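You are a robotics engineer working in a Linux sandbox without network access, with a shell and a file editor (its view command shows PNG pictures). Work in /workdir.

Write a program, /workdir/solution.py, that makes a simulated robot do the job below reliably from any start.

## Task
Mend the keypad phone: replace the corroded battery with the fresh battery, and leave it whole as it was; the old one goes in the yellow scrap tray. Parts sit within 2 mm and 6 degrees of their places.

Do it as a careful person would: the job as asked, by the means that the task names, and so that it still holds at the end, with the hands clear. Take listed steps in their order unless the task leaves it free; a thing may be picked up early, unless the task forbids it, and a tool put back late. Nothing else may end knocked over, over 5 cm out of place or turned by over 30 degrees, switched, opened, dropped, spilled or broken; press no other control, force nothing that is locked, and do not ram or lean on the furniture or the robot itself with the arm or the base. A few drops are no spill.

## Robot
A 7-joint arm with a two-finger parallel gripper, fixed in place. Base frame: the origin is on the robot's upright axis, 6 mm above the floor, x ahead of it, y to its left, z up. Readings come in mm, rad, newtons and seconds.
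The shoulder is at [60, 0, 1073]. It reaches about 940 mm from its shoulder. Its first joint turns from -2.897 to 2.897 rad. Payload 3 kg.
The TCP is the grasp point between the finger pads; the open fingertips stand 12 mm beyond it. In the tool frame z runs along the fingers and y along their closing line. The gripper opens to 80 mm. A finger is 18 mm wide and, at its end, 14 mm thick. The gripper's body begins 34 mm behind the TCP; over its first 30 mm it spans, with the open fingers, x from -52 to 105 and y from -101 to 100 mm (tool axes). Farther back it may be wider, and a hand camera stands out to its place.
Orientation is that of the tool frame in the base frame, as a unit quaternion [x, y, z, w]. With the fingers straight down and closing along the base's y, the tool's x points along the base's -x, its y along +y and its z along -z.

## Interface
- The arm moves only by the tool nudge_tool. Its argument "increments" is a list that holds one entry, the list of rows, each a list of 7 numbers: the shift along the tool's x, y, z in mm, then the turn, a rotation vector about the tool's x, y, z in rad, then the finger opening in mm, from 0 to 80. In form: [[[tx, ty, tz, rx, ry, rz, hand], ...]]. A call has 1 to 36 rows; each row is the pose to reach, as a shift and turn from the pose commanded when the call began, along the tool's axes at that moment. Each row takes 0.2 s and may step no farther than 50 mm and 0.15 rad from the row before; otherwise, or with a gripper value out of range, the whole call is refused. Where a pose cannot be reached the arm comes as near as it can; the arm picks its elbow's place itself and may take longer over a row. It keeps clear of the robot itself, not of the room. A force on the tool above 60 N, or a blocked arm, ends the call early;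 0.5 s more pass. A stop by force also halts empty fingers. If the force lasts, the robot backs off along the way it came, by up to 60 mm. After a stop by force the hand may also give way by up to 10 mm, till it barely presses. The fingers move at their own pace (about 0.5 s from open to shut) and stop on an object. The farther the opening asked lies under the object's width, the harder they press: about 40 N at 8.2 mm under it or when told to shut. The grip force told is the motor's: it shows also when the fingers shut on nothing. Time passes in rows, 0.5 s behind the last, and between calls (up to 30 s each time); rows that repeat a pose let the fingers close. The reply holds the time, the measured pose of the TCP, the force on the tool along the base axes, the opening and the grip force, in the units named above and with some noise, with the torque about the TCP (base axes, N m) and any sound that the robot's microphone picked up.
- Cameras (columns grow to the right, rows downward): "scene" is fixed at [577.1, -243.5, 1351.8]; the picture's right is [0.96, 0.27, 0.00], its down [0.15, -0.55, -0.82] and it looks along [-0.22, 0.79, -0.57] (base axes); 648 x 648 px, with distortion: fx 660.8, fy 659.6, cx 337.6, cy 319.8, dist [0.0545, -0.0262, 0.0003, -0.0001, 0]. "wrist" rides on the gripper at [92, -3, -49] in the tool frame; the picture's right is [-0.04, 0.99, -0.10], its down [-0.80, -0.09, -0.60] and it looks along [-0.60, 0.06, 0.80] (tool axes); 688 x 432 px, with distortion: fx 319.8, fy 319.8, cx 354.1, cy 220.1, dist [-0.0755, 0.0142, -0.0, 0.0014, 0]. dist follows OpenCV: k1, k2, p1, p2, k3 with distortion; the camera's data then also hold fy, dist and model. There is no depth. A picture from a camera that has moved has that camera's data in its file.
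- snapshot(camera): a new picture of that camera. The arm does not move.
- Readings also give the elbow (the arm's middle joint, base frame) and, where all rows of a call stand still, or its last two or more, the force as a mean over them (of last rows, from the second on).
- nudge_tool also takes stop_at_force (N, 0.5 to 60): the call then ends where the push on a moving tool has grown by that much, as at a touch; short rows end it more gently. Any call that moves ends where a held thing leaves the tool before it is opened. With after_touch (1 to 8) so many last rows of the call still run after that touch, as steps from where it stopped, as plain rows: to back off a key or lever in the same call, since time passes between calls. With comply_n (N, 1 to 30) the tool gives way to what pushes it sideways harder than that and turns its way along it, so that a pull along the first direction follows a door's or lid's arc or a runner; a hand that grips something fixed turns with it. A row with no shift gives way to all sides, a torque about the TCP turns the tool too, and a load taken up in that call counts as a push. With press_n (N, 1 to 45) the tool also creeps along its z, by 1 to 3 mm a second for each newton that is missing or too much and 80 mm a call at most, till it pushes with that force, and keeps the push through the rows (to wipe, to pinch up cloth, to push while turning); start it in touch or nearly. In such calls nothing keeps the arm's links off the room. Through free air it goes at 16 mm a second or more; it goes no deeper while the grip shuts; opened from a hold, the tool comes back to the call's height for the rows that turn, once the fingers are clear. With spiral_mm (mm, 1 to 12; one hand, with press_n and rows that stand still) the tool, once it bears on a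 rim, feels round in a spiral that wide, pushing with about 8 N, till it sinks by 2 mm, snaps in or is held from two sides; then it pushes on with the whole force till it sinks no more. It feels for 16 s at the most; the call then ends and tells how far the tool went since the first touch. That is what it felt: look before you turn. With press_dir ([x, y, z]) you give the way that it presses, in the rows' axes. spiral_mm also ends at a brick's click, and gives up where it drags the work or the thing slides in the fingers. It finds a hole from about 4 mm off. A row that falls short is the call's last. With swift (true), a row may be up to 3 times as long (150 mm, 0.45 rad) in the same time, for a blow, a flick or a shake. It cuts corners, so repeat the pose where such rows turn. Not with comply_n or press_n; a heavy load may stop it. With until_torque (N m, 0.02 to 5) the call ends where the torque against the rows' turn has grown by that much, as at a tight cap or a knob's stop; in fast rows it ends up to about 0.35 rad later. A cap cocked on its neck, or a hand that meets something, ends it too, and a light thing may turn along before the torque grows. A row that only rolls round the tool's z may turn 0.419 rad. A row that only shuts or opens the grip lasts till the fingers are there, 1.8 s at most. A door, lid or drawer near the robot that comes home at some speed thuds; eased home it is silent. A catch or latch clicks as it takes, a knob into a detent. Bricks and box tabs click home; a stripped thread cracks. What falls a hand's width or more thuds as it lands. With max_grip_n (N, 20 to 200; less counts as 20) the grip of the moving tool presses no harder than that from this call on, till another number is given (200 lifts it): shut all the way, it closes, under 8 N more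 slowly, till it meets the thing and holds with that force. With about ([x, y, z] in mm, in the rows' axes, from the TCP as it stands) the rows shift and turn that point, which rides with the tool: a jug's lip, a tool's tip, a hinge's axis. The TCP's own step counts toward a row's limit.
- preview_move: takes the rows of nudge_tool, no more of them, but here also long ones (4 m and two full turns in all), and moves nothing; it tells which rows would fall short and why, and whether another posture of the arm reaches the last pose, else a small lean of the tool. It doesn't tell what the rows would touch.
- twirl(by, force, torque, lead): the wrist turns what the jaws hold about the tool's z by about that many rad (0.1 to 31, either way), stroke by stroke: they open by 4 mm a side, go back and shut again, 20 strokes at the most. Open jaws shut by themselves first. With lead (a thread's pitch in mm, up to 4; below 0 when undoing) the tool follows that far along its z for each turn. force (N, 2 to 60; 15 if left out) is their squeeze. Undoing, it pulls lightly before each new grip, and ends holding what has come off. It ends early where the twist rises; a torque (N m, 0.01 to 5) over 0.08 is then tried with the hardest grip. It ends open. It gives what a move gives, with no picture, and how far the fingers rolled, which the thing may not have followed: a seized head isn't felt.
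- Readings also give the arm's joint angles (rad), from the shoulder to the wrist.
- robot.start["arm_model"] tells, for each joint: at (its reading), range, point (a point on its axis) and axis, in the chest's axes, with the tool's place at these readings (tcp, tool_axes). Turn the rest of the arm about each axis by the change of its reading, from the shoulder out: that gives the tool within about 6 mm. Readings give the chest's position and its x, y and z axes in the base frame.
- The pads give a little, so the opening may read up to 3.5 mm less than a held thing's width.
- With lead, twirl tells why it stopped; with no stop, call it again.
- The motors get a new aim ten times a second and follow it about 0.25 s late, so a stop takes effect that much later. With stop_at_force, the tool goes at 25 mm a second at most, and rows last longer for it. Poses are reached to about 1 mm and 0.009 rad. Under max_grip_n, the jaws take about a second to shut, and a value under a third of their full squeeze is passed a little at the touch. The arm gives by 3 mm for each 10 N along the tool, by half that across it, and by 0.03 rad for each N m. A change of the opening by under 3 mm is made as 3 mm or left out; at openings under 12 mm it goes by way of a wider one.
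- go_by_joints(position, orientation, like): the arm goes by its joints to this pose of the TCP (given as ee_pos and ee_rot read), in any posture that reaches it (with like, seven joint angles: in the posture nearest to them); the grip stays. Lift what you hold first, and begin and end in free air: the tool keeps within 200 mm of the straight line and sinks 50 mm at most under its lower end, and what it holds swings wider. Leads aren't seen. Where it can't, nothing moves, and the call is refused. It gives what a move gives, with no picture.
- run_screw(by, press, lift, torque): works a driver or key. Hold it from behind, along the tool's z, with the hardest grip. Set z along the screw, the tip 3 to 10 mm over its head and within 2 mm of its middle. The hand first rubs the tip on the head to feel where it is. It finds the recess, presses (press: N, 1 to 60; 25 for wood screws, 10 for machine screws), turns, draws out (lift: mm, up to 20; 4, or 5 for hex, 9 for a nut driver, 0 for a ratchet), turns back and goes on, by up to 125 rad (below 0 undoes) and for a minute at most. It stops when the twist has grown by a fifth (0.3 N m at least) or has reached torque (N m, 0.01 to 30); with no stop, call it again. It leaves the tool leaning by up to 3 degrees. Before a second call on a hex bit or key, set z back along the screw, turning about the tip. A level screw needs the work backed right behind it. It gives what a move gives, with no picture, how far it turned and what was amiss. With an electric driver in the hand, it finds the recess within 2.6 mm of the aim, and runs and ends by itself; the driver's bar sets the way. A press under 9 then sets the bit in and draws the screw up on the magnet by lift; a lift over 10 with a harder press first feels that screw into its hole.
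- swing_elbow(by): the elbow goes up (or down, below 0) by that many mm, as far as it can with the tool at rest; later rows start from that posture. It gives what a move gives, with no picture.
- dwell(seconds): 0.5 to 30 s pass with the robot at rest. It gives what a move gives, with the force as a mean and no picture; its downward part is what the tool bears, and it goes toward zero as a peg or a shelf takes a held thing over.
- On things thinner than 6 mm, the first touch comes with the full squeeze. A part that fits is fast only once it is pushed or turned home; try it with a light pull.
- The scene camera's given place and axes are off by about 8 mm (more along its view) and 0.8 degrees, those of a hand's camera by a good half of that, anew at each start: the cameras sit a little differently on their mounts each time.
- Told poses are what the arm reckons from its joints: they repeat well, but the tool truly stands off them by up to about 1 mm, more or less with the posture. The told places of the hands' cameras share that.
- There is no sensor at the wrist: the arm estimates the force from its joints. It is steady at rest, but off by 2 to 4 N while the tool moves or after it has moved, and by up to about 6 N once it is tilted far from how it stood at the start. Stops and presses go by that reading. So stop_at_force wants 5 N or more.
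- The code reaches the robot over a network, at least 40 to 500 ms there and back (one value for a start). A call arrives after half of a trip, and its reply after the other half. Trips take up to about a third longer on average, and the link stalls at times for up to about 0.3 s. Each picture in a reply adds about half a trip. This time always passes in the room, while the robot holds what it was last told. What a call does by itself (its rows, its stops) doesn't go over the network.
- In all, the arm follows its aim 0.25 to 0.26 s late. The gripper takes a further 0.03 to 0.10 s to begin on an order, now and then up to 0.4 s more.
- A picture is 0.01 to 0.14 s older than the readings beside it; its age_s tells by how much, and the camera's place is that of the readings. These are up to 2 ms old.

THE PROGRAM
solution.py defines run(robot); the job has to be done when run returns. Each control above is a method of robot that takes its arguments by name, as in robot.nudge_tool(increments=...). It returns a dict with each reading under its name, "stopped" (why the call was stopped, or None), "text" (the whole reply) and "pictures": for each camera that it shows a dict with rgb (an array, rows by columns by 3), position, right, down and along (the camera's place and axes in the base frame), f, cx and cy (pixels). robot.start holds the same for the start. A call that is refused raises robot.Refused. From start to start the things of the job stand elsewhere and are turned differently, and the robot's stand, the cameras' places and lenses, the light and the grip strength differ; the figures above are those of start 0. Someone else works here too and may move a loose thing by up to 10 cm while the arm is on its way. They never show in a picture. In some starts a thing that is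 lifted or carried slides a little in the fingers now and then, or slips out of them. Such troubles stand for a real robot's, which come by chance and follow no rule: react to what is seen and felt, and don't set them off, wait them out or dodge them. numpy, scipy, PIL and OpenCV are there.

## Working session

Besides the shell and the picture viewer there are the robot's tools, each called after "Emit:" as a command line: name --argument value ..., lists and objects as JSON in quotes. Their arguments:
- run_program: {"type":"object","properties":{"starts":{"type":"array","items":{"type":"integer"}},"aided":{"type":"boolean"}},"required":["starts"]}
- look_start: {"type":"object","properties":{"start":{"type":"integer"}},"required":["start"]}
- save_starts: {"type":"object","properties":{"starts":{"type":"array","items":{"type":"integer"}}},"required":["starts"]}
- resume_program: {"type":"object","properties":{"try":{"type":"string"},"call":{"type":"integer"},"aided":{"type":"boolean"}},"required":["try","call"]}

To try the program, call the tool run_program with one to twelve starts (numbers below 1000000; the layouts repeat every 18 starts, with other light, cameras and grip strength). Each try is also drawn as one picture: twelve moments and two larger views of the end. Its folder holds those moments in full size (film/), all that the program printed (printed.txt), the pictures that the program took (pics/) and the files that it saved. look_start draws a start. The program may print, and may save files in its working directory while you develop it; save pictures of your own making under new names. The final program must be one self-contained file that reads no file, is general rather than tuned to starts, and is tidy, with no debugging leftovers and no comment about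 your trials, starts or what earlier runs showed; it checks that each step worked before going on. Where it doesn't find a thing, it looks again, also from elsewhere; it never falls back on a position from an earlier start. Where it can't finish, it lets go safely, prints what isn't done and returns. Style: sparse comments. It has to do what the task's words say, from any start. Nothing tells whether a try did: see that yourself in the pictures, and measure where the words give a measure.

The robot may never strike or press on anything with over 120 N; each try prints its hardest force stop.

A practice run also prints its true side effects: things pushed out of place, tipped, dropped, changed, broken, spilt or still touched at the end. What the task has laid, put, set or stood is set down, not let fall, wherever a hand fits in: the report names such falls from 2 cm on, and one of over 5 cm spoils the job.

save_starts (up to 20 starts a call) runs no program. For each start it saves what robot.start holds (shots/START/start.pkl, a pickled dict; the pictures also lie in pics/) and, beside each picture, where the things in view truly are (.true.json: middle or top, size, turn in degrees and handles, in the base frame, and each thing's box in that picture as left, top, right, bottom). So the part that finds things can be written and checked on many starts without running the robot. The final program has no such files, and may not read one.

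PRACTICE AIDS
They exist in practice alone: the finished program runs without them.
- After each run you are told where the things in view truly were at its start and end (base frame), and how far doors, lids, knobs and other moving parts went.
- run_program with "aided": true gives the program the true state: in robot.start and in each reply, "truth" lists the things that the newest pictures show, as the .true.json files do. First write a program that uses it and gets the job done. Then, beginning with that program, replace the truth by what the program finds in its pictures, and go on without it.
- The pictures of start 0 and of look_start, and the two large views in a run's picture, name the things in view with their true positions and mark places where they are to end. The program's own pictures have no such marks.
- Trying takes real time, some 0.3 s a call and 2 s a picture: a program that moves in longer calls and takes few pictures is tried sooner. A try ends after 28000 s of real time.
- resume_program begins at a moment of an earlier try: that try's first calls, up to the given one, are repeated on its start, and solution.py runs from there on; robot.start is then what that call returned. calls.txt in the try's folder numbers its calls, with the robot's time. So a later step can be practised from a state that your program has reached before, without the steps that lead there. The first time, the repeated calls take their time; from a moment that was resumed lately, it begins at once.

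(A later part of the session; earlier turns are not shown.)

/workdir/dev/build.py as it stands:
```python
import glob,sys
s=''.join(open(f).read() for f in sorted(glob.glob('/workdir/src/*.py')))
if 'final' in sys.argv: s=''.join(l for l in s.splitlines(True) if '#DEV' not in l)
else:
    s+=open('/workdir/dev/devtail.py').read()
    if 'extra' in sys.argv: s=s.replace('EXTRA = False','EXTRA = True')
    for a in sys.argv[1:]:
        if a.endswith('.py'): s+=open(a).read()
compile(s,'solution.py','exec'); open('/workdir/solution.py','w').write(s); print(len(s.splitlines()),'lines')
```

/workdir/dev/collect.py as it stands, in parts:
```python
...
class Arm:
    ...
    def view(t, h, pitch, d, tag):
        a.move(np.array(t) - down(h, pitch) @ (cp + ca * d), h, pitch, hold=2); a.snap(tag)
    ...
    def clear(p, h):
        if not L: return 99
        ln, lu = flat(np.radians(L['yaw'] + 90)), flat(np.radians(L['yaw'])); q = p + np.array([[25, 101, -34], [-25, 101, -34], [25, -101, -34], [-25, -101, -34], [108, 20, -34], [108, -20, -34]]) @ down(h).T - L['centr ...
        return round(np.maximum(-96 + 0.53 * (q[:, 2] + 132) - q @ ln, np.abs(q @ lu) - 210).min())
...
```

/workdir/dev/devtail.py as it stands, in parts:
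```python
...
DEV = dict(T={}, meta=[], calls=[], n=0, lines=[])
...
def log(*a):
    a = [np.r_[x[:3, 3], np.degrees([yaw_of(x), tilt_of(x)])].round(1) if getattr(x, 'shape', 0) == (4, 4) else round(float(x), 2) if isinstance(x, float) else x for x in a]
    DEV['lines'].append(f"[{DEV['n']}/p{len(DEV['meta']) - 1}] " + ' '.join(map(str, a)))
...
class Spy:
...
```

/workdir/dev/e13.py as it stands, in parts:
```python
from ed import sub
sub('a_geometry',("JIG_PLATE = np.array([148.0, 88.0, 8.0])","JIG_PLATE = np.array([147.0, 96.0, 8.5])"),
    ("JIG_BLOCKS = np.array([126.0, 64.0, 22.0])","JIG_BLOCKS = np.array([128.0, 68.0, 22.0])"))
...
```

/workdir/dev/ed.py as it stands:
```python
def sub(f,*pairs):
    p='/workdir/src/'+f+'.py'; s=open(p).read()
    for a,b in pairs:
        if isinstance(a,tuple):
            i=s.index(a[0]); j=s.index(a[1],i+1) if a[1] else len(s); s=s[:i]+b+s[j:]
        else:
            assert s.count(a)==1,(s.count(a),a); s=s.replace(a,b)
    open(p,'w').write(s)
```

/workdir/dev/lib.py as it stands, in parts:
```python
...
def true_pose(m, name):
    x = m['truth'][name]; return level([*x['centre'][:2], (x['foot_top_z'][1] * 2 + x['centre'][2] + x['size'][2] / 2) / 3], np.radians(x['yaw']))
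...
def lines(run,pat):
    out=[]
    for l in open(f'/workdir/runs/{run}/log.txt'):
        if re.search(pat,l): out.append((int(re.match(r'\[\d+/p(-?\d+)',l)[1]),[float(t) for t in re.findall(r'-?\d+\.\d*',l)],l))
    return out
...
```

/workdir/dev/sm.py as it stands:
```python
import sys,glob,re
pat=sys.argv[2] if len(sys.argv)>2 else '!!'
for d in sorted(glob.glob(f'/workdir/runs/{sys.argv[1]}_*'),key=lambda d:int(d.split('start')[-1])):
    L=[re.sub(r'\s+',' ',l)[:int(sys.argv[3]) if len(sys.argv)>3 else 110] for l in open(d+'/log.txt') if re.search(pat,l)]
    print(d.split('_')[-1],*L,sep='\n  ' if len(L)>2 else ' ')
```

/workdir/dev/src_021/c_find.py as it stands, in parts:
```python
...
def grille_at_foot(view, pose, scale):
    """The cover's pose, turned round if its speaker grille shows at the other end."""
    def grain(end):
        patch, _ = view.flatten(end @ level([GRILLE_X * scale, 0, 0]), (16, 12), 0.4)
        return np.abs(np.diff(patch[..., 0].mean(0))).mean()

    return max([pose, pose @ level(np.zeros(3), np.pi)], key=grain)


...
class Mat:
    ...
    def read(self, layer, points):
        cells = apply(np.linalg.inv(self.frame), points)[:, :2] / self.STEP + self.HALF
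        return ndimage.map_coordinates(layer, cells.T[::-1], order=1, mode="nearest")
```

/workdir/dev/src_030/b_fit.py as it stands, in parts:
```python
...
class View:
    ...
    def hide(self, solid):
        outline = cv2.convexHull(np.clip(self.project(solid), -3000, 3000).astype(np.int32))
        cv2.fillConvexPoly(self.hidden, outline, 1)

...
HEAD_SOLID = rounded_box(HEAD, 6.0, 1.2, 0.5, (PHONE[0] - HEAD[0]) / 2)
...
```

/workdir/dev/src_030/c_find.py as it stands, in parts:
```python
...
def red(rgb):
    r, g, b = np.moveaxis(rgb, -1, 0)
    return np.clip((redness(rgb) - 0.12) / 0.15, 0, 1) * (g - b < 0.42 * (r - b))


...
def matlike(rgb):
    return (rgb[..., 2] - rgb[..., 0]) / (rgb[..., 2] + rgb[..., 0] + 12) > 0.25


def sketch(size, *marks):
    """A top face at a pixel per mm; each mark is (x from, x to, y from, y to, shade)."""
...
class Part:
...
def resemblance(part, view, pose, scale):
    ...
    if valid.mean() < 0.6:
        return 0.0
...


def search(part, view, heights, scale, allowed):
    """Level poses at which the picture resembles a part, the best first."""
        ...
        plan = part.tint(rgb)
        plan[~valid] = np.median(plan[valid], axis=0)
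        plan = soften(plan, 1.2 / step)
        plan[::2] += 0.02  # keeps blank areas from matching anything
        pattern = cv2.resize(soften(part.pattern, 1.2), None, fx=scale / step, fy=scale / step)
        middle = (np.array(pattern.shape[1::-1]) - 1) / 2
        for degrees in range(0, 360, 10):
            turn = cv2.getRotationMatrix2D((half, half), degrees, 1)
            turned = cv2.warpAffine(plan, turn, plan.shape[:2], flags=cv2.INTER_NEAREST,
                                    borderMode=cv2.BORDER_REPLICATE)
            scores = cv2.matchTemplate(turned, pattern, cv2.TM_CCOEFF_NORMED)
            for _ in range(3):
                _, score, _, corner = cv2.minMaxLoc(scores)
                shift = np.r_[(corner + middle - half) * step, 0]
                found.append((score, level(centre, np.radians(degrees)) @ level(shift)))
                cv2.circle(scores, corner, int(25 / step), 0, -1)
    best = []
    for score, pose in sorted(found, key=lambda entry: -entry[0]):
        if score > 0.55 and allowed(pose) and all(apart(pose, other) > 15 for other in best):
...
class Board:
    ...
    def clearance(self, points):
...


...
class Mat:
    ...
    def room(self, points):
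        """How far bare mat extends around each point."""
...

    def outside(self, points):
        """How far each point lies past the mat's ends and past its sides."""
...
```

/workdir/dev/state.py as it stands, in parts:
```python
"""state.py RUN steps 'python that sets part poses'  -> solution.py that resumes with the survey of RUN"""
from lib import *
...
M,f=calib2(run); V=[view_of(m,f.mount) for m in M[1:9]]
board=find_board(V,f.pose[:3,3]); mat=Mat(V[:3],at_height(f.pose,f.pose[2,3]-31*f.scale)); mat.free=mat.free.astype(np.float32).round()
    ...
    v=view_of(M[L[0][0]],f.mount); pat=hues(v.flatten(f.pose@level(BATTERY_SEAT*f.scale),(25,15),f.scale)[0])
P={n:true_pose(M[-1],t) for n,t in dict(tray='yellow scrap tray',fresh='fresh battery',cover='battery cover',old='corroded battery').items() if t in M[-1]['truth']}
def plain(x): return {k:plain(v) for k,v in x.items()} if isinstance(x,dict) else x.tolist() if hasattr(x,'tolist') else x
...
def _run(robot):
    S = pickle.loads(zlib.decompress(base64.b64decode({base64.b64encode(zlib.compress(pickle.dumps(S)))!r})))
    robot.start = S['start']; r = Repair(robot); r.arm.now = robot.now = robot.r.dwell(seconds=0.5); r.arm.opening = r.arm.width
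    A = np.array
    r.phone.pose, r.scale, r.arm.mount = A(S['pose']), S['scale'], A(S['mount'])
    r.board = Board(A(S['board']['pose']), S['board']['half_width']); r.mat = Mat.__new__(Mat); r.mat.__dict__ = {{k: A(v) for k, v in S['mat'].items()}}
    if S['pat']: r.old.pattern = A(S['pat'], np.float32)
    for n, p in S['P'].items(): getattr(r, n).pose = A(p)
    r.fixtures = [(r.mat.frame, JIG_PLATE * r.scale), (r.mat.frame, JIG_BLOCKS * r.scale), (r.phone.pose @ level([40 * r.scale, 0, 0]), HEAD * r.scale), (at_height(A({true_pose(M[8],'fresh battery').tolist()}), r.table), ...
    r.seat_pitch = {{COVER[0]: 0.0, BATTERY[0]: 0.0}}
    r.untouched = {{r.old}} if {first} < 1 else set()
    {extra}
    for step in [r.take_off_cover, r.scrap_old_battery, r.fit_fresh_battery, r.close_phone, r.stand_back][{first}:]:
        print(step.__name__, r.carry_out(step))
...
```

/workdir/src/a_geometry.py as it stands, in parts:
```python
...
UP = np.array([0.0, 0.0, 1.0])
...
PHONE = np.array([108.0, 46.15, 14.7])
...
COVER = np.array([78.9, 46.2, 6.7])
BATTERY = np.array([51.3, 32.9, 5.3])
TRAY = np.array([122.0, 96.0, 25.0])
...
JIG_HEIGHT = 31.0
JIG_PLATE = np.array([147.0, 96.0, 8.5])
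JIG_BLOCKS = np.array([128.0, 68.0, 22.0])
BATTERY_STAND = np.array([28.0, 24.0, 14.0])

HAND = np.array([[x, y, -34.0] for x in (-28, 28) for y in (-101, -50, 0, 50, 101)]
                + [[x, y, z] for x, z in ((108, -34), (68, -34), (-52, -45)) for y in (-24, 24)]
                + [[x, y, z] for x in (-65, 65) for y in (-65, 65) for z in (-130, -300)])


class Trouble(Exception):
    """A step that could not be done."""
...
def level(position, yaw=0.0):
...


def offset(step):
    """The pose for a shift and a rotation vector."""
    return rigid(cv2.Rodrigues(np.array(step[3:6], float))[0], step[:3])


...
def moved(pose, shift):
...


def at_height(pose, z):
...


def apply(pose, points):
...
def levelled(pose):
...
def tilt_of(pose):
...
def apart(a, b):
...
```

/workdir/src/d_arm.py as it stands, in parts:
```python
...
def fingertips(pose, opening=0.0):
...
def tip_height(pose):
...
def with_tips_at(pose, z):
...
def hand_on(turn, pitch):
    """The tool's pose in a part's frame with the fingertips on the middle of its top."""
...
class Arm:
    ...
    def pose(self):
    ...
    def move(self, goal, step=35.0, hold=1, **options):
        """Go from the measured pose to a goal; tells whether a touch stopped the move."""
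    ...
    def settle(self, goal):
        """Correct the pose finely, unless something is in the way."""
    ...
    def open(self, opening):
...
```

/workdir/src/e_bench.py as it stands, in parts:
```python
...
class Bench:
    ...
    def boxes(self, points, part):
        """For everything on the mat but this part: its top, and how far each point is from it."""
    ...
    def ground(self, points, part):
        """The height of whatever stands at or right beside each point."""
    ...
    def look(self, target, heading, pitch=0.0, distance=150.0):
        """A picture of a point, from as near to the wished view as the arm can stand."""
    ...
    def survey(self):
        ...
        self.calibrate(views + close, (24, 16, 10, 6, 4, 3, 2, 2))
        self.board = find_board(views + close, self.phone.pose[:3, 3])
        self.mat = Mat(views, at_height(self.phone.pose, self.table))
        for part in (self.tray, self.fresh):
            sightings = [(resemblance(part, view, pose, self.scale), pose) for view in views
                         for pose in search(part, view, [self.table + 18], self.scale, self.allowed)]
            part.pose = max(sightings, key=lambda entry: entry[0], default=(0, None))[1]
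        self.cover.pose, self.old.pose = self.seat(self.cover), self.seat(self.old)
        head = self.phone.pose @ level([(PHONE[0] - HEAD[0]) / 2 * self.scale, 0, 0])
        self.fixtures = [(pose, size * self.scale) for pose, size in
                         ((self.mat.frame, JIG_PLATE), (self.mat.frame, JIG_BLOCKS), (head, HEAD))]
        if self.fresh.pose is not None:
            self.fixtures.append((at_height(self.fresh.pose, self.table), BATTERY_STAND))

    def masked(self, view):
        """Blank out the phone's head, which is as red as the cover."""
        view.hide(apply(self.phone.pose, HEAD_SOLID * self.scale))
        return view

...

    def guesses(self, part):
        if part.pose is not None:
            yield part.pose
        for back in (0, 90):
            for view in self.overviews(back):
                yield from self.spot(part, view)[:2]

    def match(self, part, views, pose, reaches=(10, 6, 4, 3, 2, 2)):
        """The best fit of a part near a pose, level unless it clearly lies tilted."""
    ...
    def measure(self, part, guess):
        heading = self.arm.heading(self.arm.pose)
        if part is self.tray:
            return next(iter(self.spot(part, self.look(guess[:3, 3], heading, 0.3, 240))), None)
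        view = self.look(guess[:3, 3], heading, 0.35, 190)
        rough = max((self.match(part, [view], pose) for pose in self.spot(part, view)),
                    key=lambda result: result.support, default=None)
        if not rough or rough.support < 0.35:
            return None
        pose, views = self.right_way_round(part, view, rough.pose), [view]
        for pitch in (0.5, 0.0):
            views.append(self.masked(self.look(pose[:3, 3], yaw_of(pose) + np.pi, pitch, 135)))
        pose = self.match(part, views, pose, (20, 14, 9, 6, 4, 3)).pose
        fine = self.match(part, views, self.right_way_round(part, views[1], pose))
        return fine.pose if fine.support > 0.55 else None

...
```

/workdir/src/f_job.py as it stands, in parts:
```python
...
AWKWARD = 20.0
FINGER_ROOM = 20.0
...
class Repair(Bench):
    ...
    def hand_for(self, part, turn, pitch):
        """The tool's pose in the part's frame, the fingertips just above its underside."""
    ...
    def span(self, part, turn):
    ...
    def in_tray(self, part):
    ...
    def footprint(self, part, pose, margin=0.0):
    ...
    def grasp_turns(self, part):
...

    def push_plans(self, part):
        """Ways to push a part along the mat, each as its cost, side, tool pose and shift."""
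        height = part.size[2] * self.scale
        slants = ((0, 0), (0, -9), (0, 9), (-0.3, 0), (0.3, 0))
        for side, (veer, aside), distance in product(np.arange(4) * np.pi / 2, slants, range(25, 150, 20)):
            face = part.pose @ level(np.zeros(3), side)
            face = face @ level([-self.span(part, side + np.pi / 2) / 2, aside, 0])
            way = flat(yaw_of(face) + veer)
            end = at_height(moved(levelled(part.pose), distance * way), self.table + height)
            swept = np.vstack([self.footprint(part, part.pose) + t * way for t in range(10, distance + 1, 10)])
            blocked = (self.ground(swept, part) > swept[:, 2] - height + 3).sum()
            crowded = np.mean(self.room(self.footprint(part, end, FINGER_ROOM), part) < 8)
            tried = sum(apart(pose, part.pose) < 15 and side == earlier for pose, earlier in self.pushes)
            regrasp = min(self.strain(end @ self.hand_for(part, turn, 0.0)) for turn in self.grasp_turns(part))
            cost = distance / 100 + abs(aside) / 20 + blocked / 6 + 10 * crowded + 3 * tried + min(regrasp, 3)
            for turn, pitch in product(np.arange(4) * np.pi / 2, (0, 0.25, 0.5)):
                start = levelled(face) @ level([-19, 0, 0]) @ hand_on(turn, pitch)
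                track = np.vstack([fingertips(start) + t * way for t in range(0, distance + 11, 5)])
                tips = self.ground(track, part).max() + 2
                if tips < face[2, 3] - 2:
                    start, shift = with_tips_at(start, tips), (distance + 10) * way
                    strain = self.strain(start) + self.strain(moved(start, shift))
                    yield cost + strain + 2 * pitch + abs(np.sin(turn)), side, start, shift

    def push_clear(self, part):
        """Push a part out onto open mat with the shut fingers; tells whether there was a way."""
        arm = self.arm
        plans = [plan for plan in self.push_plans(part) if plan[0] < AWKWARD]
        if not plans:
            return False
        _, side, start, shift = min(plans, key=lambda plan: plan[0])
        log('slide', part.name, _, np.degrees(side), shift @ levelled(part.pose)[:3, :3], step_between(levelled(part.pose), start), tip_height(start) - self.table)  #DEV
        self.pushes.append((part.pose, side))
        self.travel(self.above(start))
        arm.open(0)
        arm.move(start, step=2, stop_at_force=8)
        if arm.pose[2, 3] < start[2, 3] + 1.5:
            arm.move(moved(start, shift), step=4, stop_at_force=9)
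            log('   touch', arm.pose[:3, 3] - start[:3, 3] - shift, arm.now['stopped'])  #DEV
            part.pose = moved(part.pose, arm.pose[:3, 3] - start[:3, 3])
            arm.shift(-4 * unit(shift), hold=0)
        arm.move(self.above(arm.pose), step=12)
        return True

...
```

```bash
cd /workdir/dev && cat > e14.py <<'E'
from ed import sub
sub('a_geometry',(("JIG_PLATE =","BATTERY_STAND"),''),
 ('''BATTERY_STAND = np.array([28.0, 24.0, 14.0])
''','''BATTERY_STAND = np.array([28.0, 24.0, 14.0])

# The jig's plate and blocks and the open phone, each as its x and its size from the table up.
JIG_BOXES = [(0, (147, 96, 8.5)), (0, (123, 24, 22)), (-38, (16, 66, 22)), (38, (16, 66, 22)),
             (0, (108, 46, 24.3)), (39.8, (28.4, 46, JIG_HEIGHT))]
'''),
 ("\nHAND = ","\n# Points on the gripper's body, its camera and the wrist, in the tool frame.\nHAND = "))
sub('c_find',("    return (rgb[..., 2] - rgb[..., 0]) / (rgb[..., 2] + rgb[..., 0] + 12) > 0.25",
 "    warm, cool = rgb[..., 0], rgb[..., 1:].max(-1)\n    return (cool - warm) / (cool + warm + 12) > 0.25"))
sub('e_bench',(("        head = self.phone.pose @ level([(PHONE","        if self.fresh.pose is not None"),
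'''        self.fixtures = [(self.mat.frame @ level([x * self.scale, 0, 0]), np.multiply(size, self.scale))
                         for x, size in JIG_BOXES]
'''),
 (("    def masked(","    def guesses"),'''    def masked(self, part, view):
        """For the cover, blank out the phone's head, which is just as red."""
        if part is self.cover:
            view.hide(apply(self.phone.pose, HEAD_SOLID * self.scale))
        return view

    def spot(self, part, view):
        heights = self.table + np.array([16] if part is self.tray else [8, 21, 34])
        return search(part, self.masked(part, view), heights, self.scale, self.allowed)

'''),
 ("self.masked(self.look(","self.masked(part, self.look("))
sub('f_job',(("    def push_plans","    def push_clear"),'''    def slide_cost(self, part, end):
        """How hard it is to slide a part to this pose, and how badly it would lie there."""
        before, after = self.footprint(part, part.pose), self.footprint(part, end)
        distance = apart(part.pose, end)
        swept = np.vstack([before + t * (after - before) * [1, 1, 0]
                           for t in np.arange(1, 0, -10 / distance)])
        blocked = (self.ground(swept, part) > swept[:, 2] - part.size[2] + 3).sum()
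        perched = self.ground(after, part).max() - self.table
        crowded = np.mean(self.room(self.footprint(part, end, FINGER_ROOM), part) < 8)
        regrasp = min(self.strain(end @ self.hand_for(part, turn, 0.0)) for turn in self.grasp_turns(part))
        return distance / 100 + blocked / 3 + perched / 10 + 6 * crowded + min(regrasp, 4)

    def push_plans(self, part):
        """Ways to push a part along the mat, each as its cost, side, tool pose and shift."""
        quarters = np.arange(4) * np.pi / 2
        for side, steer, aside, distance in product(quarters, (0, -0.2, 0.2), (0, -6, 6), range(25, 140, 15)):
            half = self.span(part, side + np.pi / 2) / 2
            face = levelled(part.pose @ turned(side) @ level([-half, aside, 0])) @ turned(steer)
            end = at_height(face @ level([distance + half, -aside, 0], -side), self.table + part.size[2])
            tried = sum(apart(pose, part.pose) < 15 and side == earlier for pose, earlier in self.pushes)
            cost = self.slide_cost(part, end) + abs(aside) / 15 + abs(steer) + 3 * tried
            shift = (distance + 10) * face[:3, 0]
            for turn, pitch in product(quarters, (0, 0.25, 0.5)):
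                start = face @ level([-19 - 5 * abs(np.sin(turn)), 0, 0]) @ hand_on(turn, pitch)
                track = np.vstack([fingertips(start) + t * shift for t in np.linspace(0, 1, distance // 8)])
                start = with_tips_at(start, self.ground(track, part).max() + 2)
                if tip_height(start) < face[2, 3] - 2:
                    strain = self.strain(start) + self.strain(moved(start, shift))
                    yield cost + strain + 2 * pitch + 1.5 * abs(np.sin(turn)), side, start, shift

'''))
sub('a_geometry',('''def offset(step):''','''def turned(yaw):
    return level(np.zeros(3), yaw)


def offset(step):'''))
import re
for f in ('c_find',):
    p=f'/workdir/src/{f}.py'; s=open(p).read(); s=s.replace('turned = cv2.warpAffine(plan, turn, plan.shape[:2], flags=cv2.INTER_NEAREST,\n                                    borderMode','rotated = cv2.warpAffine(plan, turn, plan.shape[:2], flags=cv2.INTER_NEAREST,\n                                     borderMode').replace('matchTemplate(turned','matchTemplate(rotated'); open(p,'w').write(s)
for f in ('d_arm','e_bench','f_job'):
    p=f'/workdir/src/{f}.py'; s=open(p).read(); s=s.replace('level(np.zeros(3), ','turned('); open(p,'w').write(s)
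s=open('state.py').read()
i=s.index("    r.fixtures = ["); j=s.index("(at_height(A(")
s=s[:i]+"    r.fixtures = [(r.mat.frame @ level([x * r.scale, 0, 0]), np.multiply(z, r.scale)) for x, z in JIG_BOXES] + ["+s[j:]
s=s.replace("    r.seat_pitch = {{COVER[0]: 0.0, BATTERY[0]: 0.0}}\n","")
# poses from the log instead of the truth
s=s.replace("P={n:true_pose(M[-1],t) for n,t in dict(tray='yellow scrap tray',fresh='fresh battery',cover='battery cover',old='corroded battery').items() if t in M[-1]['truth']}",
'''call=int(sys.argv[4]); P={}
def pose_of(x): return level(x[:3],np.radians(x[3]))
for n,t in dict(tray='scrap tray',fresh='fresh battery',cover='cover',old='corroded battery').items():
    L=lines(run,'located '+t); A=[l for l in L if int(re.match(r'\\[(\\d+)',l[2])[1])>call]
    P[n]=pose_of((A[:1] or L[-1:])[0][1]) if L else f.pose
stand=max([(resemblance(FR,v,p,f.scale),p) for FR in [Part('fresh',BATTERY,fresh_edges,light,sketch(BATTERY,(15,24,-15,15,.2)))] for v in V[:3] for p in search(FR,v,[f.pose[2,3]-13],f.scale,lambda p:mat.outside(p[:3,3]).max()<0 and board.clearance([p[:3,3]])>0)],key=lambda e:e[0])[1]
if first<2: P['fresh']=stand''').replace("true_pose(M[8],'fresh battery').tolist()","stand.tolist()")
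open('state.py','w').write(s)
E
python3 e14.py && grep -n 'turned' ../src/c_find.py; python3 state.py 031_start50 3 pass 145
```

```text
1491 lines
```

Emit:
resume_program --try "031_start50" --call 145

```text
start 50: the program ran to its end; ended at 351 s after 59 calls; force stops 0; side effects: none; picture: runs/032_start50/film.png
truly, at the start (base frame, mm): fresh battery middle [296.0, 745.0, 765.0], turned -73.0 degrees; red keypad phone middle [418.0, 579.0, 774.0], turned -52.0 degrees; battery cover middle [409.0, 591.0, 777.0], turned -52.0 degrees; scrap top [525.0, 422.0, 752.0], turned -65.0 degrees; eye cup middle [596.0, 220.0, 758.0], turned -78.0 degrees; yellow scrap tray middle [525.0, 422.0, 761.0], turned -65.0 degrees; eye cup middle [695.0, 127.0, 758.0], turned -107.0 degrees; optical head middle [762.0, 226.0, 824.0], turned -76.0 degrees; stop collar middle [713.0, 54.0, 755.0], turned -95.0 degrees
truly, at the end (base frame, mm): red keypad phone middle [418.0, 579.0, 774.0], turned -52.0 degrees; battery cover middle [409.0, 591.0, 777.0], turned -52.0 degrees; corroded battery middle [525.0, 423.0, 755.0], turned -40.0 degrees; scrap top [525.0, 422.0, 752.0], turned -65.0 degrees; leaflet middle [625.0, 665.0, 881.0], turned -51.0 degrees; yellow scrap tray middle [525.0, 422.0, 761.0], turned -65.0 degrees; battery rest middle [298.0, 741.0, 756.0], turned -73.0 degrees
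[13] Trouble: the cover lay awkwardly and had to be pushed aside.
[56] close_phone True
[58] stand_back True
calls 58 pics 13 cpu 4
```

```bash
cd /workdir/dev && python3 sm.py 032 'off seat|slide|touch|grasp|!!' 150
```

```text
start50
  [7/p2] off seat [ -4.9 -54.92 -13.88 29.36 -1.65 -4.71] 
  [7/p2] grasp cover [ 0. -15.] inf -21.03 -10.39 
  [7/p2] slide cover 1.66 180.0 [-122.51 -24.83 0. ] [59.11 3.77 4.79 3.13 0.31 0. ] 10.72 
  [11/p2] touch [0.42 0.49 0.38] None 
  [13/p2] !! Trouble: the cover lay awkwardly and had to be pushed aside. 
  [21/p5] off seat [-103.45 -51.44 -24.19 0. 0. -16.54] 
  [21/p5] grasp cover [180. 0.] 0.02 111.2 16.44 
  [56/p11] off seat [ 0.23 0.01 0.04 0. 0. -0.32] 
  [56/p11] !! close_phone True 
  [58/p12] !! stand_back True 
```

```bash
cd /workdir/dev && cat > drop.py <<'E'

_nudge = Spy.nudge_tool
def _dropping(s, **kw):
    if not hasattr(s, 'rng'):
        s.rng = np.random.default_rng(int(np.sum(s.start['pictures']['wrist']['rgb'])) + SEED); s.left = 3
    rows = kw['increments'][0]; w = s.now['gripper_width']
    if len(kw) == 1 and rows[-1][6] == 0 and 20 < w < 62 and s.now['grasp_force'] > 10 and s.left \
            and np.linalg.norm(rows[-1][:3]) > 60 and s.rng.random() < 0.55:
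        s.left -= 1
        k = int(s.rng.integers(0, max(1, len(rows) - 1)))
        rows = [r[:6] + [0.0 if i < k else w + 9] for i, r in enumerate(rows + rows[-1:] * 3)][:k + 2]
        _nudge(s, increments=[rows]); log('DROPPED', k)
        return _nudge(s, increments=[[[0, 0, -6, 0, 0, 0, w + 9]] * 2 + [[0, 0, -6, 0, 0, 0, 0]] * 2])
    return _nudge(s, **kw)
Spy.nudge_tool = _dropping
SEED = 0
E
python3 build.py drop.py
```

```text
1492 lines
```

Emit:
run_program --starts '[1000,1001,1002,1003,1004,1005,1006,1007]' --aided true

```text
start 1000: the program ran to its end; ended at 271 s after 213 calls; force stops 0; side effects: none; picture: runs/033_start1000/film.png
truly, at the start (base frame, mm): fresh battery middle [265.0, 664.0, 751.0], turned 86.0 degrees; red keypad phone middle [348.0, 532.0, 758.0], turned -46.0 degrees; battery cover middle [338.0, 543.0, 761.0], turned -46.0 degrees; scrap top [468.0, 373.0, 737.0], turned -27.0 degrees; battery rest middle [262.0, 660.0, 741.0], turned -66.0 degrees; yellow scrap tray middle [468.0, 373.0, 746.0], turned -27.0 degrees
truly, at the end (base frame, mm): red keypad phone middle [348.0, 532.0, 758.0], turned -46.0 degrees; battery cover middle [338.0, 543.0, 761.0], turned -46.0 degrees; corroded battery middle [458.0, 386.0, 740.0], turned -59.0 degrees; scrap top [468.0, 373.0, 737.0], turned -27.0 degrees; leaflet middle [481.0, 683.0, 866.0], turned -42.0 degrees; battery rest middle [262.0, 660.0, 741.0], turned -66.0 degrees; yellow scrap tray middle [468.0, 373.0, 746.0], turned -27.0 degrees
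[65] Trouble: the part slipped out of the fingers.
[92] Trouble: the part slipped out of the fingers.
[116] Trouble: the part slipped out of the fingers.
[213] The phone is mended.
calls 213 pics 51 cpu 10

start 1001: the program ran to its end; ended at 388 s after 277 calls; force stops 0; side effects: none; picture: runs/033_start1001/film.png
truly, at the start (base frame, mm): fresh battery middle [5.0, 716.0, 756.0], turned 167.0 degrees; red keypad phone middle [230.0, 684.0, 763.0], turned -39.0 degrees; battery cover middle [218.0, 694.0, 766.0], turned -39.0 degrees; scrap top [358.0, 568.0, 741.0], turned -30.0 degrees; battery rest middle [9.0, 715.0, 745.0], turned -17.0 degrees
truly, at the end (base frame, mm): red keypad phone middle [230.0, 684.0, 763.0], turned -39.0 degrees; battery cover middle [218.0, 694.0, 766.0], turned -40.0 degrees; corroded battery middle [356.0, 570.0, 744.0], turned -30.0 degrees; scrap top [358.0, 568.0, 741.0], turned -30.0 degrees; yellow scrap tray middle [358.0, 568.0, 749.0], turned -30.0 degrees; battery rest middle [9.0, 715.0, 745.0], turned -17.0 degrees; leaflet middle [424.0, 829.0, 869.0], turned -34.0 degrees
[68] Trouble: the part slipped out of the fingers.
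[125] Trouble: the part slipped out of the fingers.
[139] Trouble: the fresh battery lay awkwardly and had to be pushed aside.
[159] Trouble: the part slipped out of the fingers.
[185] Trouble: the fresh battery lay awkwardly and had to be pushed aside.
[277] The phone is mended.
calls 277 pics 65 cpu 18

start 1002: the program ran to its end; ended at 377 s after 270 calls; force stops 0; side effects: none; picture: runs/033_start1002/film.png
truly, at the start (base frame, mm): fresh battery middle [533.0, 409.0, 757.0], turned 120.0 degrees; red keypad phone middle [410.0, 541.0, 763.0], turned -46.0 degrees; battery cover middle [401.0, 551.0, 767.0], turned -46.0 degrees; scrap top [238.0, 647.0, 744.0], turned -47.0 degrees; eye cup middle [595.0, 144.0, 750.0], turned -84.0 degrees; battery rest middle [531.0, 412.0, 747.0], turned -43.0 degrees; eye cup middle [655.0, 74.0, 750.0], turned -75.0 degrees; optical head middle [794.0, 230.0, 811.0], turned -10.0 degrees; stop collar middle [720.0, 98.0, 747.0], turned -57.0 degrees; leaflet middle [620.0, 598.0, 873.0], turned -53.0 degrees
truly, at the end (base frame, mm): red keypad phone middle [410.0, 541.0, 763.0], turned -46.0 degrees; battery cover middle [401.0, 551.0, 767.0], turned -46.0 degrees; corroded battery middle [237.0, 650.0, 746.0], turned -51.0 degrees; scrap top [238.0, 647.0, 744.0], turned -47.0 degrees; battery rest middle [531.0, 412.0, 747.0], turned -43.0 degrees; leaflet middle [620.0, 598.0, 873.0], turned -53.0 degrees; yellow scrap tray middle [238.0, 647.0, 752.0], turned -47.0 degrees
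[57] Trouble: the part slipped out of the fingers.
[78] Trouble: the part slipped out of the fingers.
[104] Trouble: the part slipped out of the fingers.
[156] Trouble: the part slipped out of the fingers.
[216] Trouble: the cover lay awkwardly and had to be pushed aside.
[270] The phone is mended.
calls 270 pics 60 cpu 15

start 1003: the program ran to its end; ended at 327 s after 221 calls; force stops 0; side effects: none; picture: runs/033_start1003/film.png
truly, at the start (base frame, mm): fresh battery middle [192.0, 612.0, 758.0], turned 136.0 degrees; red keypad phone middle [380.0, 616.0, 765.0], turned -44.0 degrees; battery cover middle [370.0, 626.0, 769.0], turned -44.0 degrees; scrap top [513.0, 451.0, 744.0], turned -39.0 degrees; battery rest middle [188.0, 610.0, 748.0], turned -34.0 degrees
truly, at the end (base frame, mm): red keypad phone middle [380.0, 616.0, 765.0], turned -44.0 degrees; battery cover middle [370.0, 626.0, 769.0], turned -43.0 degrees; corroded battery middle [492.0, 473.0, 747.0], turned -50.0 degrees; scrap top [513.0, 451.0, 744.0], turned -39.0 degrees; battery rest middle [188.0, 610.0, 748.0], turned -34.0 degrees; yellow scrap tray middle [513.0, 451.0, 753.0], turned -39.0 degrees; leaflet middle [642.0, 789.0, 873.0], turned -38.0 degrees
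[31] Trouble: the part slipped out of the fingers.
[60] Trouble: the part slipped out of the fingers.
[82] Trouble: the part slipped out of the fingers.
[149] Trouble: the cover lay awkwardly and had to be pushed aside.
[163] Trouble: the cover lay awkwardly and had to be pushed aside.
[221] The phone is mended.
calls 221 pics 52 cpu 14

start 1004: the program ran to its end; ended at 561 s after 360 calls; force stops 0; side effects: none; picture: runs/033_start1004/film.png
truly, at the start (base frame, mm): fresh battery middle [297.0, 745.0, 765.0], turned -73.0 degrees; red keypad phone middle [418.0, 579.0, 774.0], turned -52.0 degrees; battery cover middle [409.0, 590.0, 777.0], turned -52.0 degrees; scrap top [526.0, 422.0, 752.0], turned -65.0 degrees
truly, at the end (base frame, mm): red keypad phone middle [418.0, 579.0, 773.0], turned -52.0 degrees; battery cover middle [409.0, 590.0, 777.0], turned -52.0 degrees; corroded battery middle [524.0, 423.0, 755.0], turned -40.0 degrees; scrap top [526.0, 422.0, 752.0], turned -65.0 degrees; yellow scrap tray middle [526.0, 422.0, 761.0], turned -65.0 degrees; leaflet middle [626.0, 665.0, 881.0], turned -51.0 degrees; battery rest middle [298.0, 741.0, 756.0], turned -73.0 degrees; eye cup middle [596.0, 219.0, 758.0], turned -78.0 degrees
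[36] Trouble: the part slipped out of the fingers.
[50] Trouble: the cover lay awkwardly and had to be pushed aside.
[64] Trouble: the cover lay awkwardly and had to be pushed aside.
[78] Trouble: the cover lay awkwardly and had to be pushed aside.
[93] Trouble: the cover lay awkwardly and had to be pushed aside.
[192] Trouble: the cover lay awkwardly and had to be pushed aside.
[212] Trouble: the part slipped out of the fingers.
[226] Trouble: the cover lay awkwardly and had to be pushed aside.
[240] Trouble: the cover lay awkwardly and had to be pushed aside.
[260] Trouble: the part slipped out of the fingers.
[274] Trouble: the cover lay awkwardly and had to be pushed aside.
[288] Trouble: the cover lay awkwardly and had to be pushed aside.
[302] Trouble: the cover lay awkwardly and had to be pushed aside.
[360] The phone is mended.
calls 360 pics 80 cpu 36

start 1005: the program ran to its end; ended at 570 s after 321 calls; force stops 0; side effects: none; picture: runs/033_start1005/film.png
truly, at the start (base frame, mm): fresh battery middle [259.0, 680.0, 757.0], turned 152.0 degrees; red keypad phone middle [406.0, 608.0, 765.0], turned -48.0 degrees; battery cover middle [396.0, 619.0, 768.0], turned -48.0 degrees; scrap top [533.0, 435.0, 744.0], turned -31.0 degrees; yellow scrap tray middle [533.0, 435.0, 752.0], turned -31.0 degrees; battery rest middle [260.0, 682.0, 747.0], turned -55.0 degrees; eye cup middle [594.0, 180.0, 749.0], turned -12.0 degrees
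truly, at the end (base frame, mm): fresh battery middle [259.0, 680.0, 757.0], turned 152.0 degrees; red keypad phone middle [406.0, 608.0, 765.0], turned -48.0 degrees; battery cover middle [308.0, 602.0, 743.0], turned -41.0 degrees; corroded battery middle [499.0, 535.0, 743.0], turned -27.0 degrees; scrap top [533.0, 435.0, 744.0], turned -31.0 degrees; battery rest middle [260.0, 682.0, 747.0], turned -55.0 degrees; leaflet middle [533.0, 806.0, 873.0], turned -30.0 degrees; yellow scrap tray middle [533.0, 435.0, 752.0], turned -31.0 degrees
[35] Trouble: the part slipped out of the fingers.
[49] Trouble: the cover lay awkwardly and had to be pushed aside.
[63] Trouble: the cover lay awkwardly and had to be pushed aside.
[85] Trouble: the cover lay awkwardly and had to be pushed aside.
[99] Trouble: the cover lay awkwardly and had to be pushed aside.
[113] Trouble: the cover lay awkwardly and had to be pushed aside.
[127] Trouble: the cover lay awkwardly and had to be pushed aside.
[141] Trouble: the cover lay awkwardly and had to be pushed aside.
[170] Trouble: the part slipped out of the fingers.
[188] Trouble: the part slipped out of the fingers.
[218] Trouble: the corroded battery lay awkwardly and had to be pushed aside.
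[230] Trouble: the corroded battery has moved.
[241] Trouble: the corroded battery has moved.
[252] Trouble: the corroded battery has moved.
[263] Trouble: the corroded battery has moved.
[274] Trouble: the corroded battery has moved.
[285] Trouble: the corroded battery has moved.
[296] Trouble: the corroded battery has moved.
[307] Trouble: the corroded battery has moved.
[318] Trouble: the corroded battery has moved.
[321] Not done: putting the corroded battery in the scrap tray, fitting the fresh battery, closing the phone.
calls 321 pics 105 cpu 49

start 1006: the program ran to its end; ended at 390 s after 244 calls; force stops 0; side effects: none; picture: runs/033_start1006/film.png
truly, at the start (base frame, mm): fresh battery middle [144.0, 732.0, 763.0], turned 148.0 degrees; red keypad phone middle [291.0, 761.0, 769.0], turned -41.0 degrees; battery cover middle [280.0, 770.0, 773.0], turned -41.0 degrees; scrap top [432.0, 633.0, 749.0], turned -36.0 degrees; eye cup middle [525.0, 362.0, 753.0], turned -38.0 degrees; eye cup middle [593.0, 332.0, 753.0], turned -71.0 degrees; stop collar middle [665.0, 230.0, 752.0], turned -30.0 degrees; optical head middle [667.0, 494.0, 820.0], turned -61.0 degrees; yellow scrap tray middle [432.0, 633.0, 757.0], turned -36.0 degrees
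truly, at the end (base frame, mm): red keypad phone middle [291.0, 761.0, 769.0], turned -41.0 degrees; battery cover middle [280.0, 770.0, 773.0], turned -41.0 degrees; corroded battery middle [405.0, 667.0, 762.0], turned -36.0 degrees; scrap top [432.0, 633.0, 749.0], turned -36.0 degrees; battery rest middle [144.0, 728.0, 752.0], turned -47.0 degrees; yellow scrap tray middle [432.0, 633.0, 757.0], turned -36.0 degrees; leaflet middle [417.0, 988.0, 877.0], turned -52.0 degrees
[38] Trouble: the part slipped out of the fingers.
[91] Trouble: the part slipped out of the fingers.
[121] Trouble: the part slipped out of the fingers.
[142] Trouble: the part slipped out of the fingers.
[244] The phone is mended.
calls 244 pics 56 cpu 13

start 1007: the program ran to its end; ended at 325 s after 228 calls; force stops 0; side effects: none; picture: runs/033_start1007/film.png
truly, at the start (base frame, mm): fresh battery middle [254.0, 744.0, 757.0], turned 133.0 degrees; red keypad phone middle [381.0, 610.0, 763.0], turned -40.0 degrees; battery cover middle [370.0, 619.0, 766.0], turned -40.0 degrees; scrap top [504.0, 475.0, 743.0], turned -45.0 degrees
truly, at the end (base frame, mm): red keypad phone middle [381.0, 610.0, 763.0], turned -40.0 degrees; battery cover middle [370.0, 619.0, 766.0], turned -40.0 degrees; corroded battery middle [491.0, 502.0, 746.0], turned -49.0 degrees; scrap top [504.0, 475.0, 743.0], turned -45.0 degrees; yellow scrap tray middle [504.0, 475.0, 752.0], turned -45.0 degrees; battery rest middle [250.0, 746.0, 747.0], turned -53.0 degrees; leaflet middle [566.0, 745.0, 872.0], turned -25.0 degrees
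[35] Trouble: the part slipped out of the fingers.
[59] Trouble: the part slipped out of the fingers.
[97] Trouble: the part slipped out of the fingers.
[228] The phone is mended.
calls 228 pics 53 cpu 13
```

```bash
cd /workdir/runs && for s in 1004 1005; do echo $s; grep -E 'located (cover|corr)|slide|touch|still' 033_start$s/log.txt | awk -F'[][/]' '$2<=305' | tr -s ' ' | cut -c1-125 | head -42; done; echo; grep -E 'located (corr|scrap)' 033_start1006/log.txt | tr -s ' ' | tail -2
```

```text
1004
[44/p13] located cover [375.2 559.1 769.5 -51.7 25.1] ('truth', [0.2, 0.1, -8.5], -52.0, 29)
[44/p13] slide cover 3.57 180.0 [-122.51 -24.83 0. ] [64.08 -0.67 4.24 1.99 2.43 0. ] 10.73
[48/p13] touch [ 0.17 -0.17 0.01] None
[58/p16] located cover [341.8 630.8 768.9 -88.1 29.6] ('truth', [-1.2, -0.2, -9.1], -88.0, 30)
[58/p16] slide cover 0.79 270.0 [ 0.14 -80. 0. ] [-0.07 39.64 21.15 2.22 2.22 0. ] 26.97
[62/p16] touch [ 0.41 -0.24 -0.02] None
[72/p19] located cover [337.6 631.2 764. -90.5 10.6] ('truth', [0.6, 0.2, -4.0], -90.0, 10)
[72/p19] slide cover 2.08 0.0 [122.51 -24.83 0. ] [-59.02 -2.13 6.07 0.31 3.13 0. ] 7.0
[76/p19] touch [ 7.91 50.15 0.74] stopped in row 21: the force on the tool changed by as much as was asked; the commanded pos
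[86/p22] located cover [346.7 569.5 763.6 -60.3 13.8] ('truth', [-0.3, -0.5, -4.4], -60.0, 13)
[86/p22] slide cover 1.51 0.0 [137.21 -27.81 0. ] [-59.14 3.77 10.23 3.13 -0.31 0. ] 10.73
[91/p22] touch [1.07 1.01 0.51] None
[101/p25] located cover [355.6 529.9 757.9 -64.1 0. ] ('truth', [0.6, -0.1, 1.9], -64.0, 0)
[136/p34] located corroded battery [524.7 423.3 758.4 -39.9 0. ] ('truth', [0.7, 0.3, 0.4], -40.0, 0)
[144/p38] still there [-0.1 -0.07 0.11 -0.01 0.15 0. ] 1.0
[186/p46] located cover [355.6 529.9 757.6 -64.1 0. ] ('truth', [0.6, -0.1, 1.6], -64.0, 0)
[186/p46] slide cover 1.79 0.0 [ 78.41 -15.89 0. ] [-59.16 -2.23 7.25 3.13 -0.31 0. ] 2.0
[190/p46] touch [ 0.64 -0.71 -0.32] None
[200/p49] located cover [378.2 460.6 757.2 -66.5 0. ] ('truth', [1.2, -0.4, 1.2], -67.0, 0)
[202/p50] still there [ 0.36 0.12 0.24 0.03 0.21 -0.03] 1.0
[220/p53] located cover [375.6 502.7 757.7 -61.5 0. ] ('truth', [0.6, -0.3, 1.7], -62.0, 0)
[220/p53] slide cover 1.25 0.0 [50. -0. 0.] [-59.53 0. 7.12 3.14 -0. 0. ] 2.0
[224/p53] touch [-0.36 0.2 0.48] None
[234/p56] located cover [395. 467.9 757.3 -61.3 0. ] ('truth', [1.0, -0.1, 1.3], -61.0, 0)
[234/p56] slide cover 0.69 0.0 [49. -9.93 0. ] [-59.16 3.77 7.52 3.13 -0.31 0. ] 2.0
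[238/p56] touch [0.65 0.33 0.58] None
[248/p59] located cover [406.6 427.8 757.6 -67.1 0. ] ('truth', [0.6, -0.2, 1.6], -67.0, 0)
[250/p60] still there [ 0.41 -0.07 -0.08 0.02 0.1 0.03] 1.0
[268/p63] located cover [407.2 470.3 762.4 -59.9 13. ] ('truth', [0.2, -0.7, -3.6], -60.0, 12)
[268/p63] slide cover 0.47 270.0 [ 0.03 -50. 0. ] [-0.02 42.13 11.13 2.22 2.22 0. ] 10.73
[272/p63] touch [ 0.26 -0.07 0.54] None
[282/p66] located cover [405.8 469.4 757.3 -59.6 0. ] ('truth', [0.8, -0.6, 1.3], -60.0, 0)
[282/p66] slide cover 1.53 180.0 [-34.3 -6.95 0. ] [59.16 3.77 7.52 3.13 0.31 0. ] 2.0
[286/p66] touch [-0.09 -0.3 -0.82] None
[296/p69] located cover [387.2 489.2 757.4 -55.5 0. ] ('truth', [1.2, 0.2, 1.4], -55.0, 0)
[296/p69] slide cover 0.98 0.0 [ 78.41 -15.89 0. ] [-59.16 3.77 7.41 3.13 -0.31 0. ] 2.0
[300/p69] touch [ 0.08 0.46 -0.02] None
1005
[43/p13] located cover [366.7 596.3 765.4 -52.6 33.3] ('truth', [-2.3, -1.7, -13.6], -53.0, 33)
[43/p13] slide cover 0.78 270.0 [ -2.11 -79.97 0. ] [ 1.02 38.55 19.05 2.25 2.19 0. ] 31.64
[47/p13] touch [0.26 0.61 0.46] None
[57/p16] located cover [356.5 587. 758.4 -46.1 29.6] ('truth', [-2.5, -1.0, -10.6], -46.0, 30)
[57/p16] slide cover 2.98 0.0 [122.51 -24.83 0. ] [-58.54 3.77 5.03 3.13 -0.31 0. ] 10.6
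[61/p16] touch [-59.34 91.01 0.49] stopped in row 8: the force on the tool changed by as much as was asked; the commanded pos
[79/p23] located cover [361.2 580.6 758.4 -46.6 29.5] ('truth', [-1.8, -1.4, -10.6], -47.0, 30)
[79/p23] slide cover 3.84 180.0 [-49. -9.93 0. ] [58.57 -1.45 5.05 3.13 0.31 0. ] 10.6
[83/p23] touch [-0.07 0.19 0.39] None
[93/p26] located cover [332.4 611.8 758.6 -51.5 29.6] ('truth', [-2.6, -1.2, -10.4], -52.0, 30)
[93/p26] slide cover 1.02 270.0 [ 0.27 -65. 0. ] [-6.17 39.32 20.76 2.22 2.23 0. ] 26.59
[97/p26] touch [ 0.22 0.53 -0.29] None
[107/p29] located cover [327.5 607.7 753.4 -52.5 12.5] ('truth', [-1.5, -0.3, -5.6], -52.0, 12)
[107/p29] slide cover 2.42 0.0 [137.21 -27.81 0. ] [-58.56 9.63 10.04 3.13 -0.31 0. ] 10.6
[111/p29] touch [-51.08 105.65 0.99] stopped in row 9: the force on the tool changed by as much as was asked; the commanded p
[121/p32] located cover [330.8 593.9 752.6 -57.4 13.3] ('truth', [-1.2, -0.1, -4.4], -57.0, 12)
[121/p32] slide cover 3.32 180.0 [-34.3 -6.95 0. ] [58.54 3.77 2.2 3.13 0.31 0. ] 2.0
[125/p32] touch [-0.31 -0.13 -0.4 ] None
[135/p35] located cover [310.6 612.7 752.7 -52.2 12.8] ('truth', [-1.4, -0.3, -4.3], -52.0, 12)
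[135/p35] slide cover 1.54 270.0 [ 9.9 -49.01 0. ] [-9.52 40.3 12.58 2.3 -1.88 0.29] 10.6
[139/p35] touch [ 0.8 -0.3 0.04] None
[149/p38] located cover [307.6 601.8 747.8 -40.6 0. ] ('truth', [-0.4, -0.2, 0.8], -41.0, 0)
[180/p46] located corroded battery [399.9 619.7 772.8 -44.8 6.8] ('truth', [-1.1, 0.7, -0.2], -45.0, 5)
[182/p47] still there [-0.68 -0.12 -0.08 -0.12 -0.08 0.16] 0.79
[212/p58] located corroded battery [476.5 501.7 758.7 -31.2 33.5] ('truth', [-1.5, 0.7, -14.3], -31.0, 33)
[212/p58] slide corroded battery 0.94 90.0 [-0.17 80. 0. ] [ 0.07 -35.65 0.72 2.22 -2.22 0. ] 7.0
[216/p58] touch [-0.52 -0.14 -0.06] None
[228/p62] located corroded battery [498.4 535.5 746. -26.9 0. ] ('truth', [-0.6, 0.5, 1.0], -27.0, 0)
[230/p63] still there [-2.92 -0.01 0.01 -0.01 -0.19 0.07] 0.75
[239/p67] located corroded battery [498.4 535.7 745.8 -26.9 0. ] ('truth', [-0.6, 0.7, 0.8], -27.0, 0)
[241/p68] still there [-3.04 -0.32 0.11 -0.03 -0.2 0.06] 0.78
[250/p72] located corroded battery [498.3 535.5 746. -26.9 0. ] ('truth', [-0.7, 0.5, 1.0], -27.0, 0)
[252/p73] still there [-2.84 0.22 0.03 -0.02 -0.19 0.02] 0.75
[261/p77] located corroded battery [498.5 535.6 745.8 -26.9 0. ] ('truth', [-0.5, 0.6, 0.8], -27.0, 0)
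[263/p78] still there [-3.23 -0.07 0.14 -0.02 -0.19 0.03] 0.77
[272/p82] located corroded battery [498.4 535.6 745.8 -26.9 0. ] ('truth', [-0.6, 0.6, 0.8], -27.0, 0)
[274/p83] still there [-3.02 -0. 0.04 -0.04 -0.26 0.02] 0.76
[283/p87] located corroded battery [498.3 535.6 745.7 -26.8 0. ] ('truth', [-0.7, 0.6, 0.7], -27.0, 0)
[285/p88] still there [-3. -0.1 0.18 -0.01 -0.2 0.01] 0.79
[294/p92] located corroded battery [498.2 535.6 745.8 -26.8 0. ] ('truth', [-0.8, 0.6, 0.8], -27.0, 0)
[296/p93] still there [-2.9 0.01 0.14 -0.03 -0.19 -0.05] 0.79
[305/p97] located corroded battery [498.4 535.7 746. -26.9 0. ] ('truth', [-0.6, 0.7, 1.0], -27.0, 0)

[95/p23] located scrap tray [433.7 632.1 762.6 -40. 0. ] ('truth', [1.7, -0.9, -7.4], -36.0, 0)
[101/p26] located corroded battery [406. 666.1 766. -36.2 28.4] ('truth', [1.0, -0.9, -11.0], -36.0, 27)
```

```bash
cd /workdir/dev && cat ../runs/03[13]_*/log.txt | grep descent | awk '{print $3,$4}' | sort -k2 -n | awk '{a[NR]=$0} END{for(i=1;i<=3;i++)print a[i]; print "..",NR; for(i=NR-12;i<=NR-5;i++)print a[i]}'
cat > e15.py <<'E'
from ed import sub
sub('f_job',("FINGER_ROOM = 20.0\n","FINGER_ROOM = 20.0\nFINGER_GAP = 4.5\n"),
 ('''        return moved(hand_on(turn, pitch), -0.78 * part.size[2] * self.scale * UP)
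''','''        return moved(hand_on(turn, pitch), -self.bite(part) * UP)
'''),
 ('''    def hand_for(self''','''    def bite(self, part):
        return 0.78 * part.size[2] * self.scale

    def hand_for(self'''),
 ("AWKWARD = 20.0\n","LEAST_BITE = 2.4\nAWKWARD = 20.0\n"),
 ('''self.span(part, turn) + 12)
            cramped = not seated and (tips[:, 2] < self.ground(tips, part) - 0.5).any()
''','''self.span(part, turn) + 2 * FINGER_GAP)
            short = (self.ground(tips, part) - tips[:, 2]).max()
            cramped = not seated and self.bite(part) - short < LEAST_BITE
'''),
 ("crowded = np.mean(self.room(self.footprint(part, end, FINGER_ROOM), part) < 8)",
  "crowded = np.mean(self.room(self.footprint(part, end, FINGER_ROOM), part) < 8)\n        cramped = self.room(fingertips(end, part.size[1] + 2 * FINGER_GAP), part).min() < 10"),
 ("6 * crowded + min","4 * crowded + 1.5 * cramped + min"),
 ('''        for side, steer, aside, distance in product(quarters, (0, -0.2, 0.2), (0, -6, 6), range(25, 140, 15)):
''','''        slants = ((0, 0), (0, -6), (0, 6), (-0.2, 0), (-0.2, 6), (0.2, 0), (0.2, -6))
        for side, (steer, aside), distance in product(quarters, slants, range(25, 140, 15)):
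'''),
 ("tried = sum(apart(pose, part.pose) < 15 and side == earlier for pose, earlier in self.pushes)",
  "tried = sum(6 + 3 * (side == earlier) for pose, earlier in self.pushes if apart(pose, part.pose) < 3)"),
 ("abs(steer) + 3 * tried","abs(steer) + tried"),
 ("1.5 * abs(np.sin(turn)), side","abs(np.sin(turn)) * distance / 20, side"),
 ("            if seen.support < 0.55 or apart(seen.pose, part.pose) > 2.5:","            if seen.support < 0.5 or apart(seen.pose, part.pose) > FINGER_GAP:"),
 (("        arm.open(self.span(part, turn) + 12)","        self.untouched.discard"),'''        arm.open(self.span(part, turn) + 2 * FINGER_GAP)
        arm.move(grasp, step=2, stop_at_force=8)
        short = arm.pose[2, 3] - grasp[2, 3]
        log('   descent', bool(arm.now['stopped']), short)  #DEV
        if self.bite(part) - short < LEAST_BITE:
            raise Trouble(f"a finger finds no room beside the {part.name}")
        if short < 1.2:
            arm.settle(grasp)
'''),
 ('''            if self.in_tray(old):
                return True
''','''            propped = tilt_of(old.pose) > 0.2
            graspable = not self.failed_turns and self.choose_grasp(old)[0] < AWKWARD
            if self.in_tray(old) and not (propped and graspable):
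                return True
'''),
 ("def choose_grasp(self, part, to_seat, seated):","def choose_grasp(self, part, to_seat=False, seated=False):"),
 ('''        for _ in range(12):
            try:
                log('==',''','''        self.failed_turns.clear()
        for _ in range(20):
            try:
                log('==','''))
sub('e_bench',(("    def boxes(","    def clearance"),'''    def boxes(self, points, part):
        """For everything on the mat but this part: its top, its size and each point's gap to it."""
        loose = [(other.pose, other.size) for other in (self.tray, self.cover, self.fresh, self.old)
                 if other is not part and other.pose is not None]
        for pose, size in self.fixtures + loose:
            outside = np.abs(apply(np.linalg.inv(levelled(pose)), points)) - size / 2
            yield max(pose[2, 3], self.table + size[2]), size, outside[:, :2].max(1)

    def room(self, points, part):
        return np.min([self.mat.room(points), *(gaps for *_, gaps in self.boxes(points, part))], axis=0)

    def ground(self, points, part):
        """The height of whatever stands at or right beside each point."""
        heights = self.table + 5.0 * (self.mat.room(points) < 6)
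        for top, size, gaps in self.boxes(points, part):
            solid = (gaps < 3) & ((gaps > -10) | (size is not TRAY))
            heights = np.where(solid, np.maximum(heights, top), heights)
        return heights

'''))
E
python3 e15.py && sed -i 's/SEED = 0/SEED = 1/' drop.py && python3 build.py drop.py
```

```text
False -1.05
False -0.98
False -0.87
.. 104
False 0.45
False 0.46
False 0.47
False 0.49
False 0.5
False 0.57
False 0.58
True 21.54
1506 lines
```

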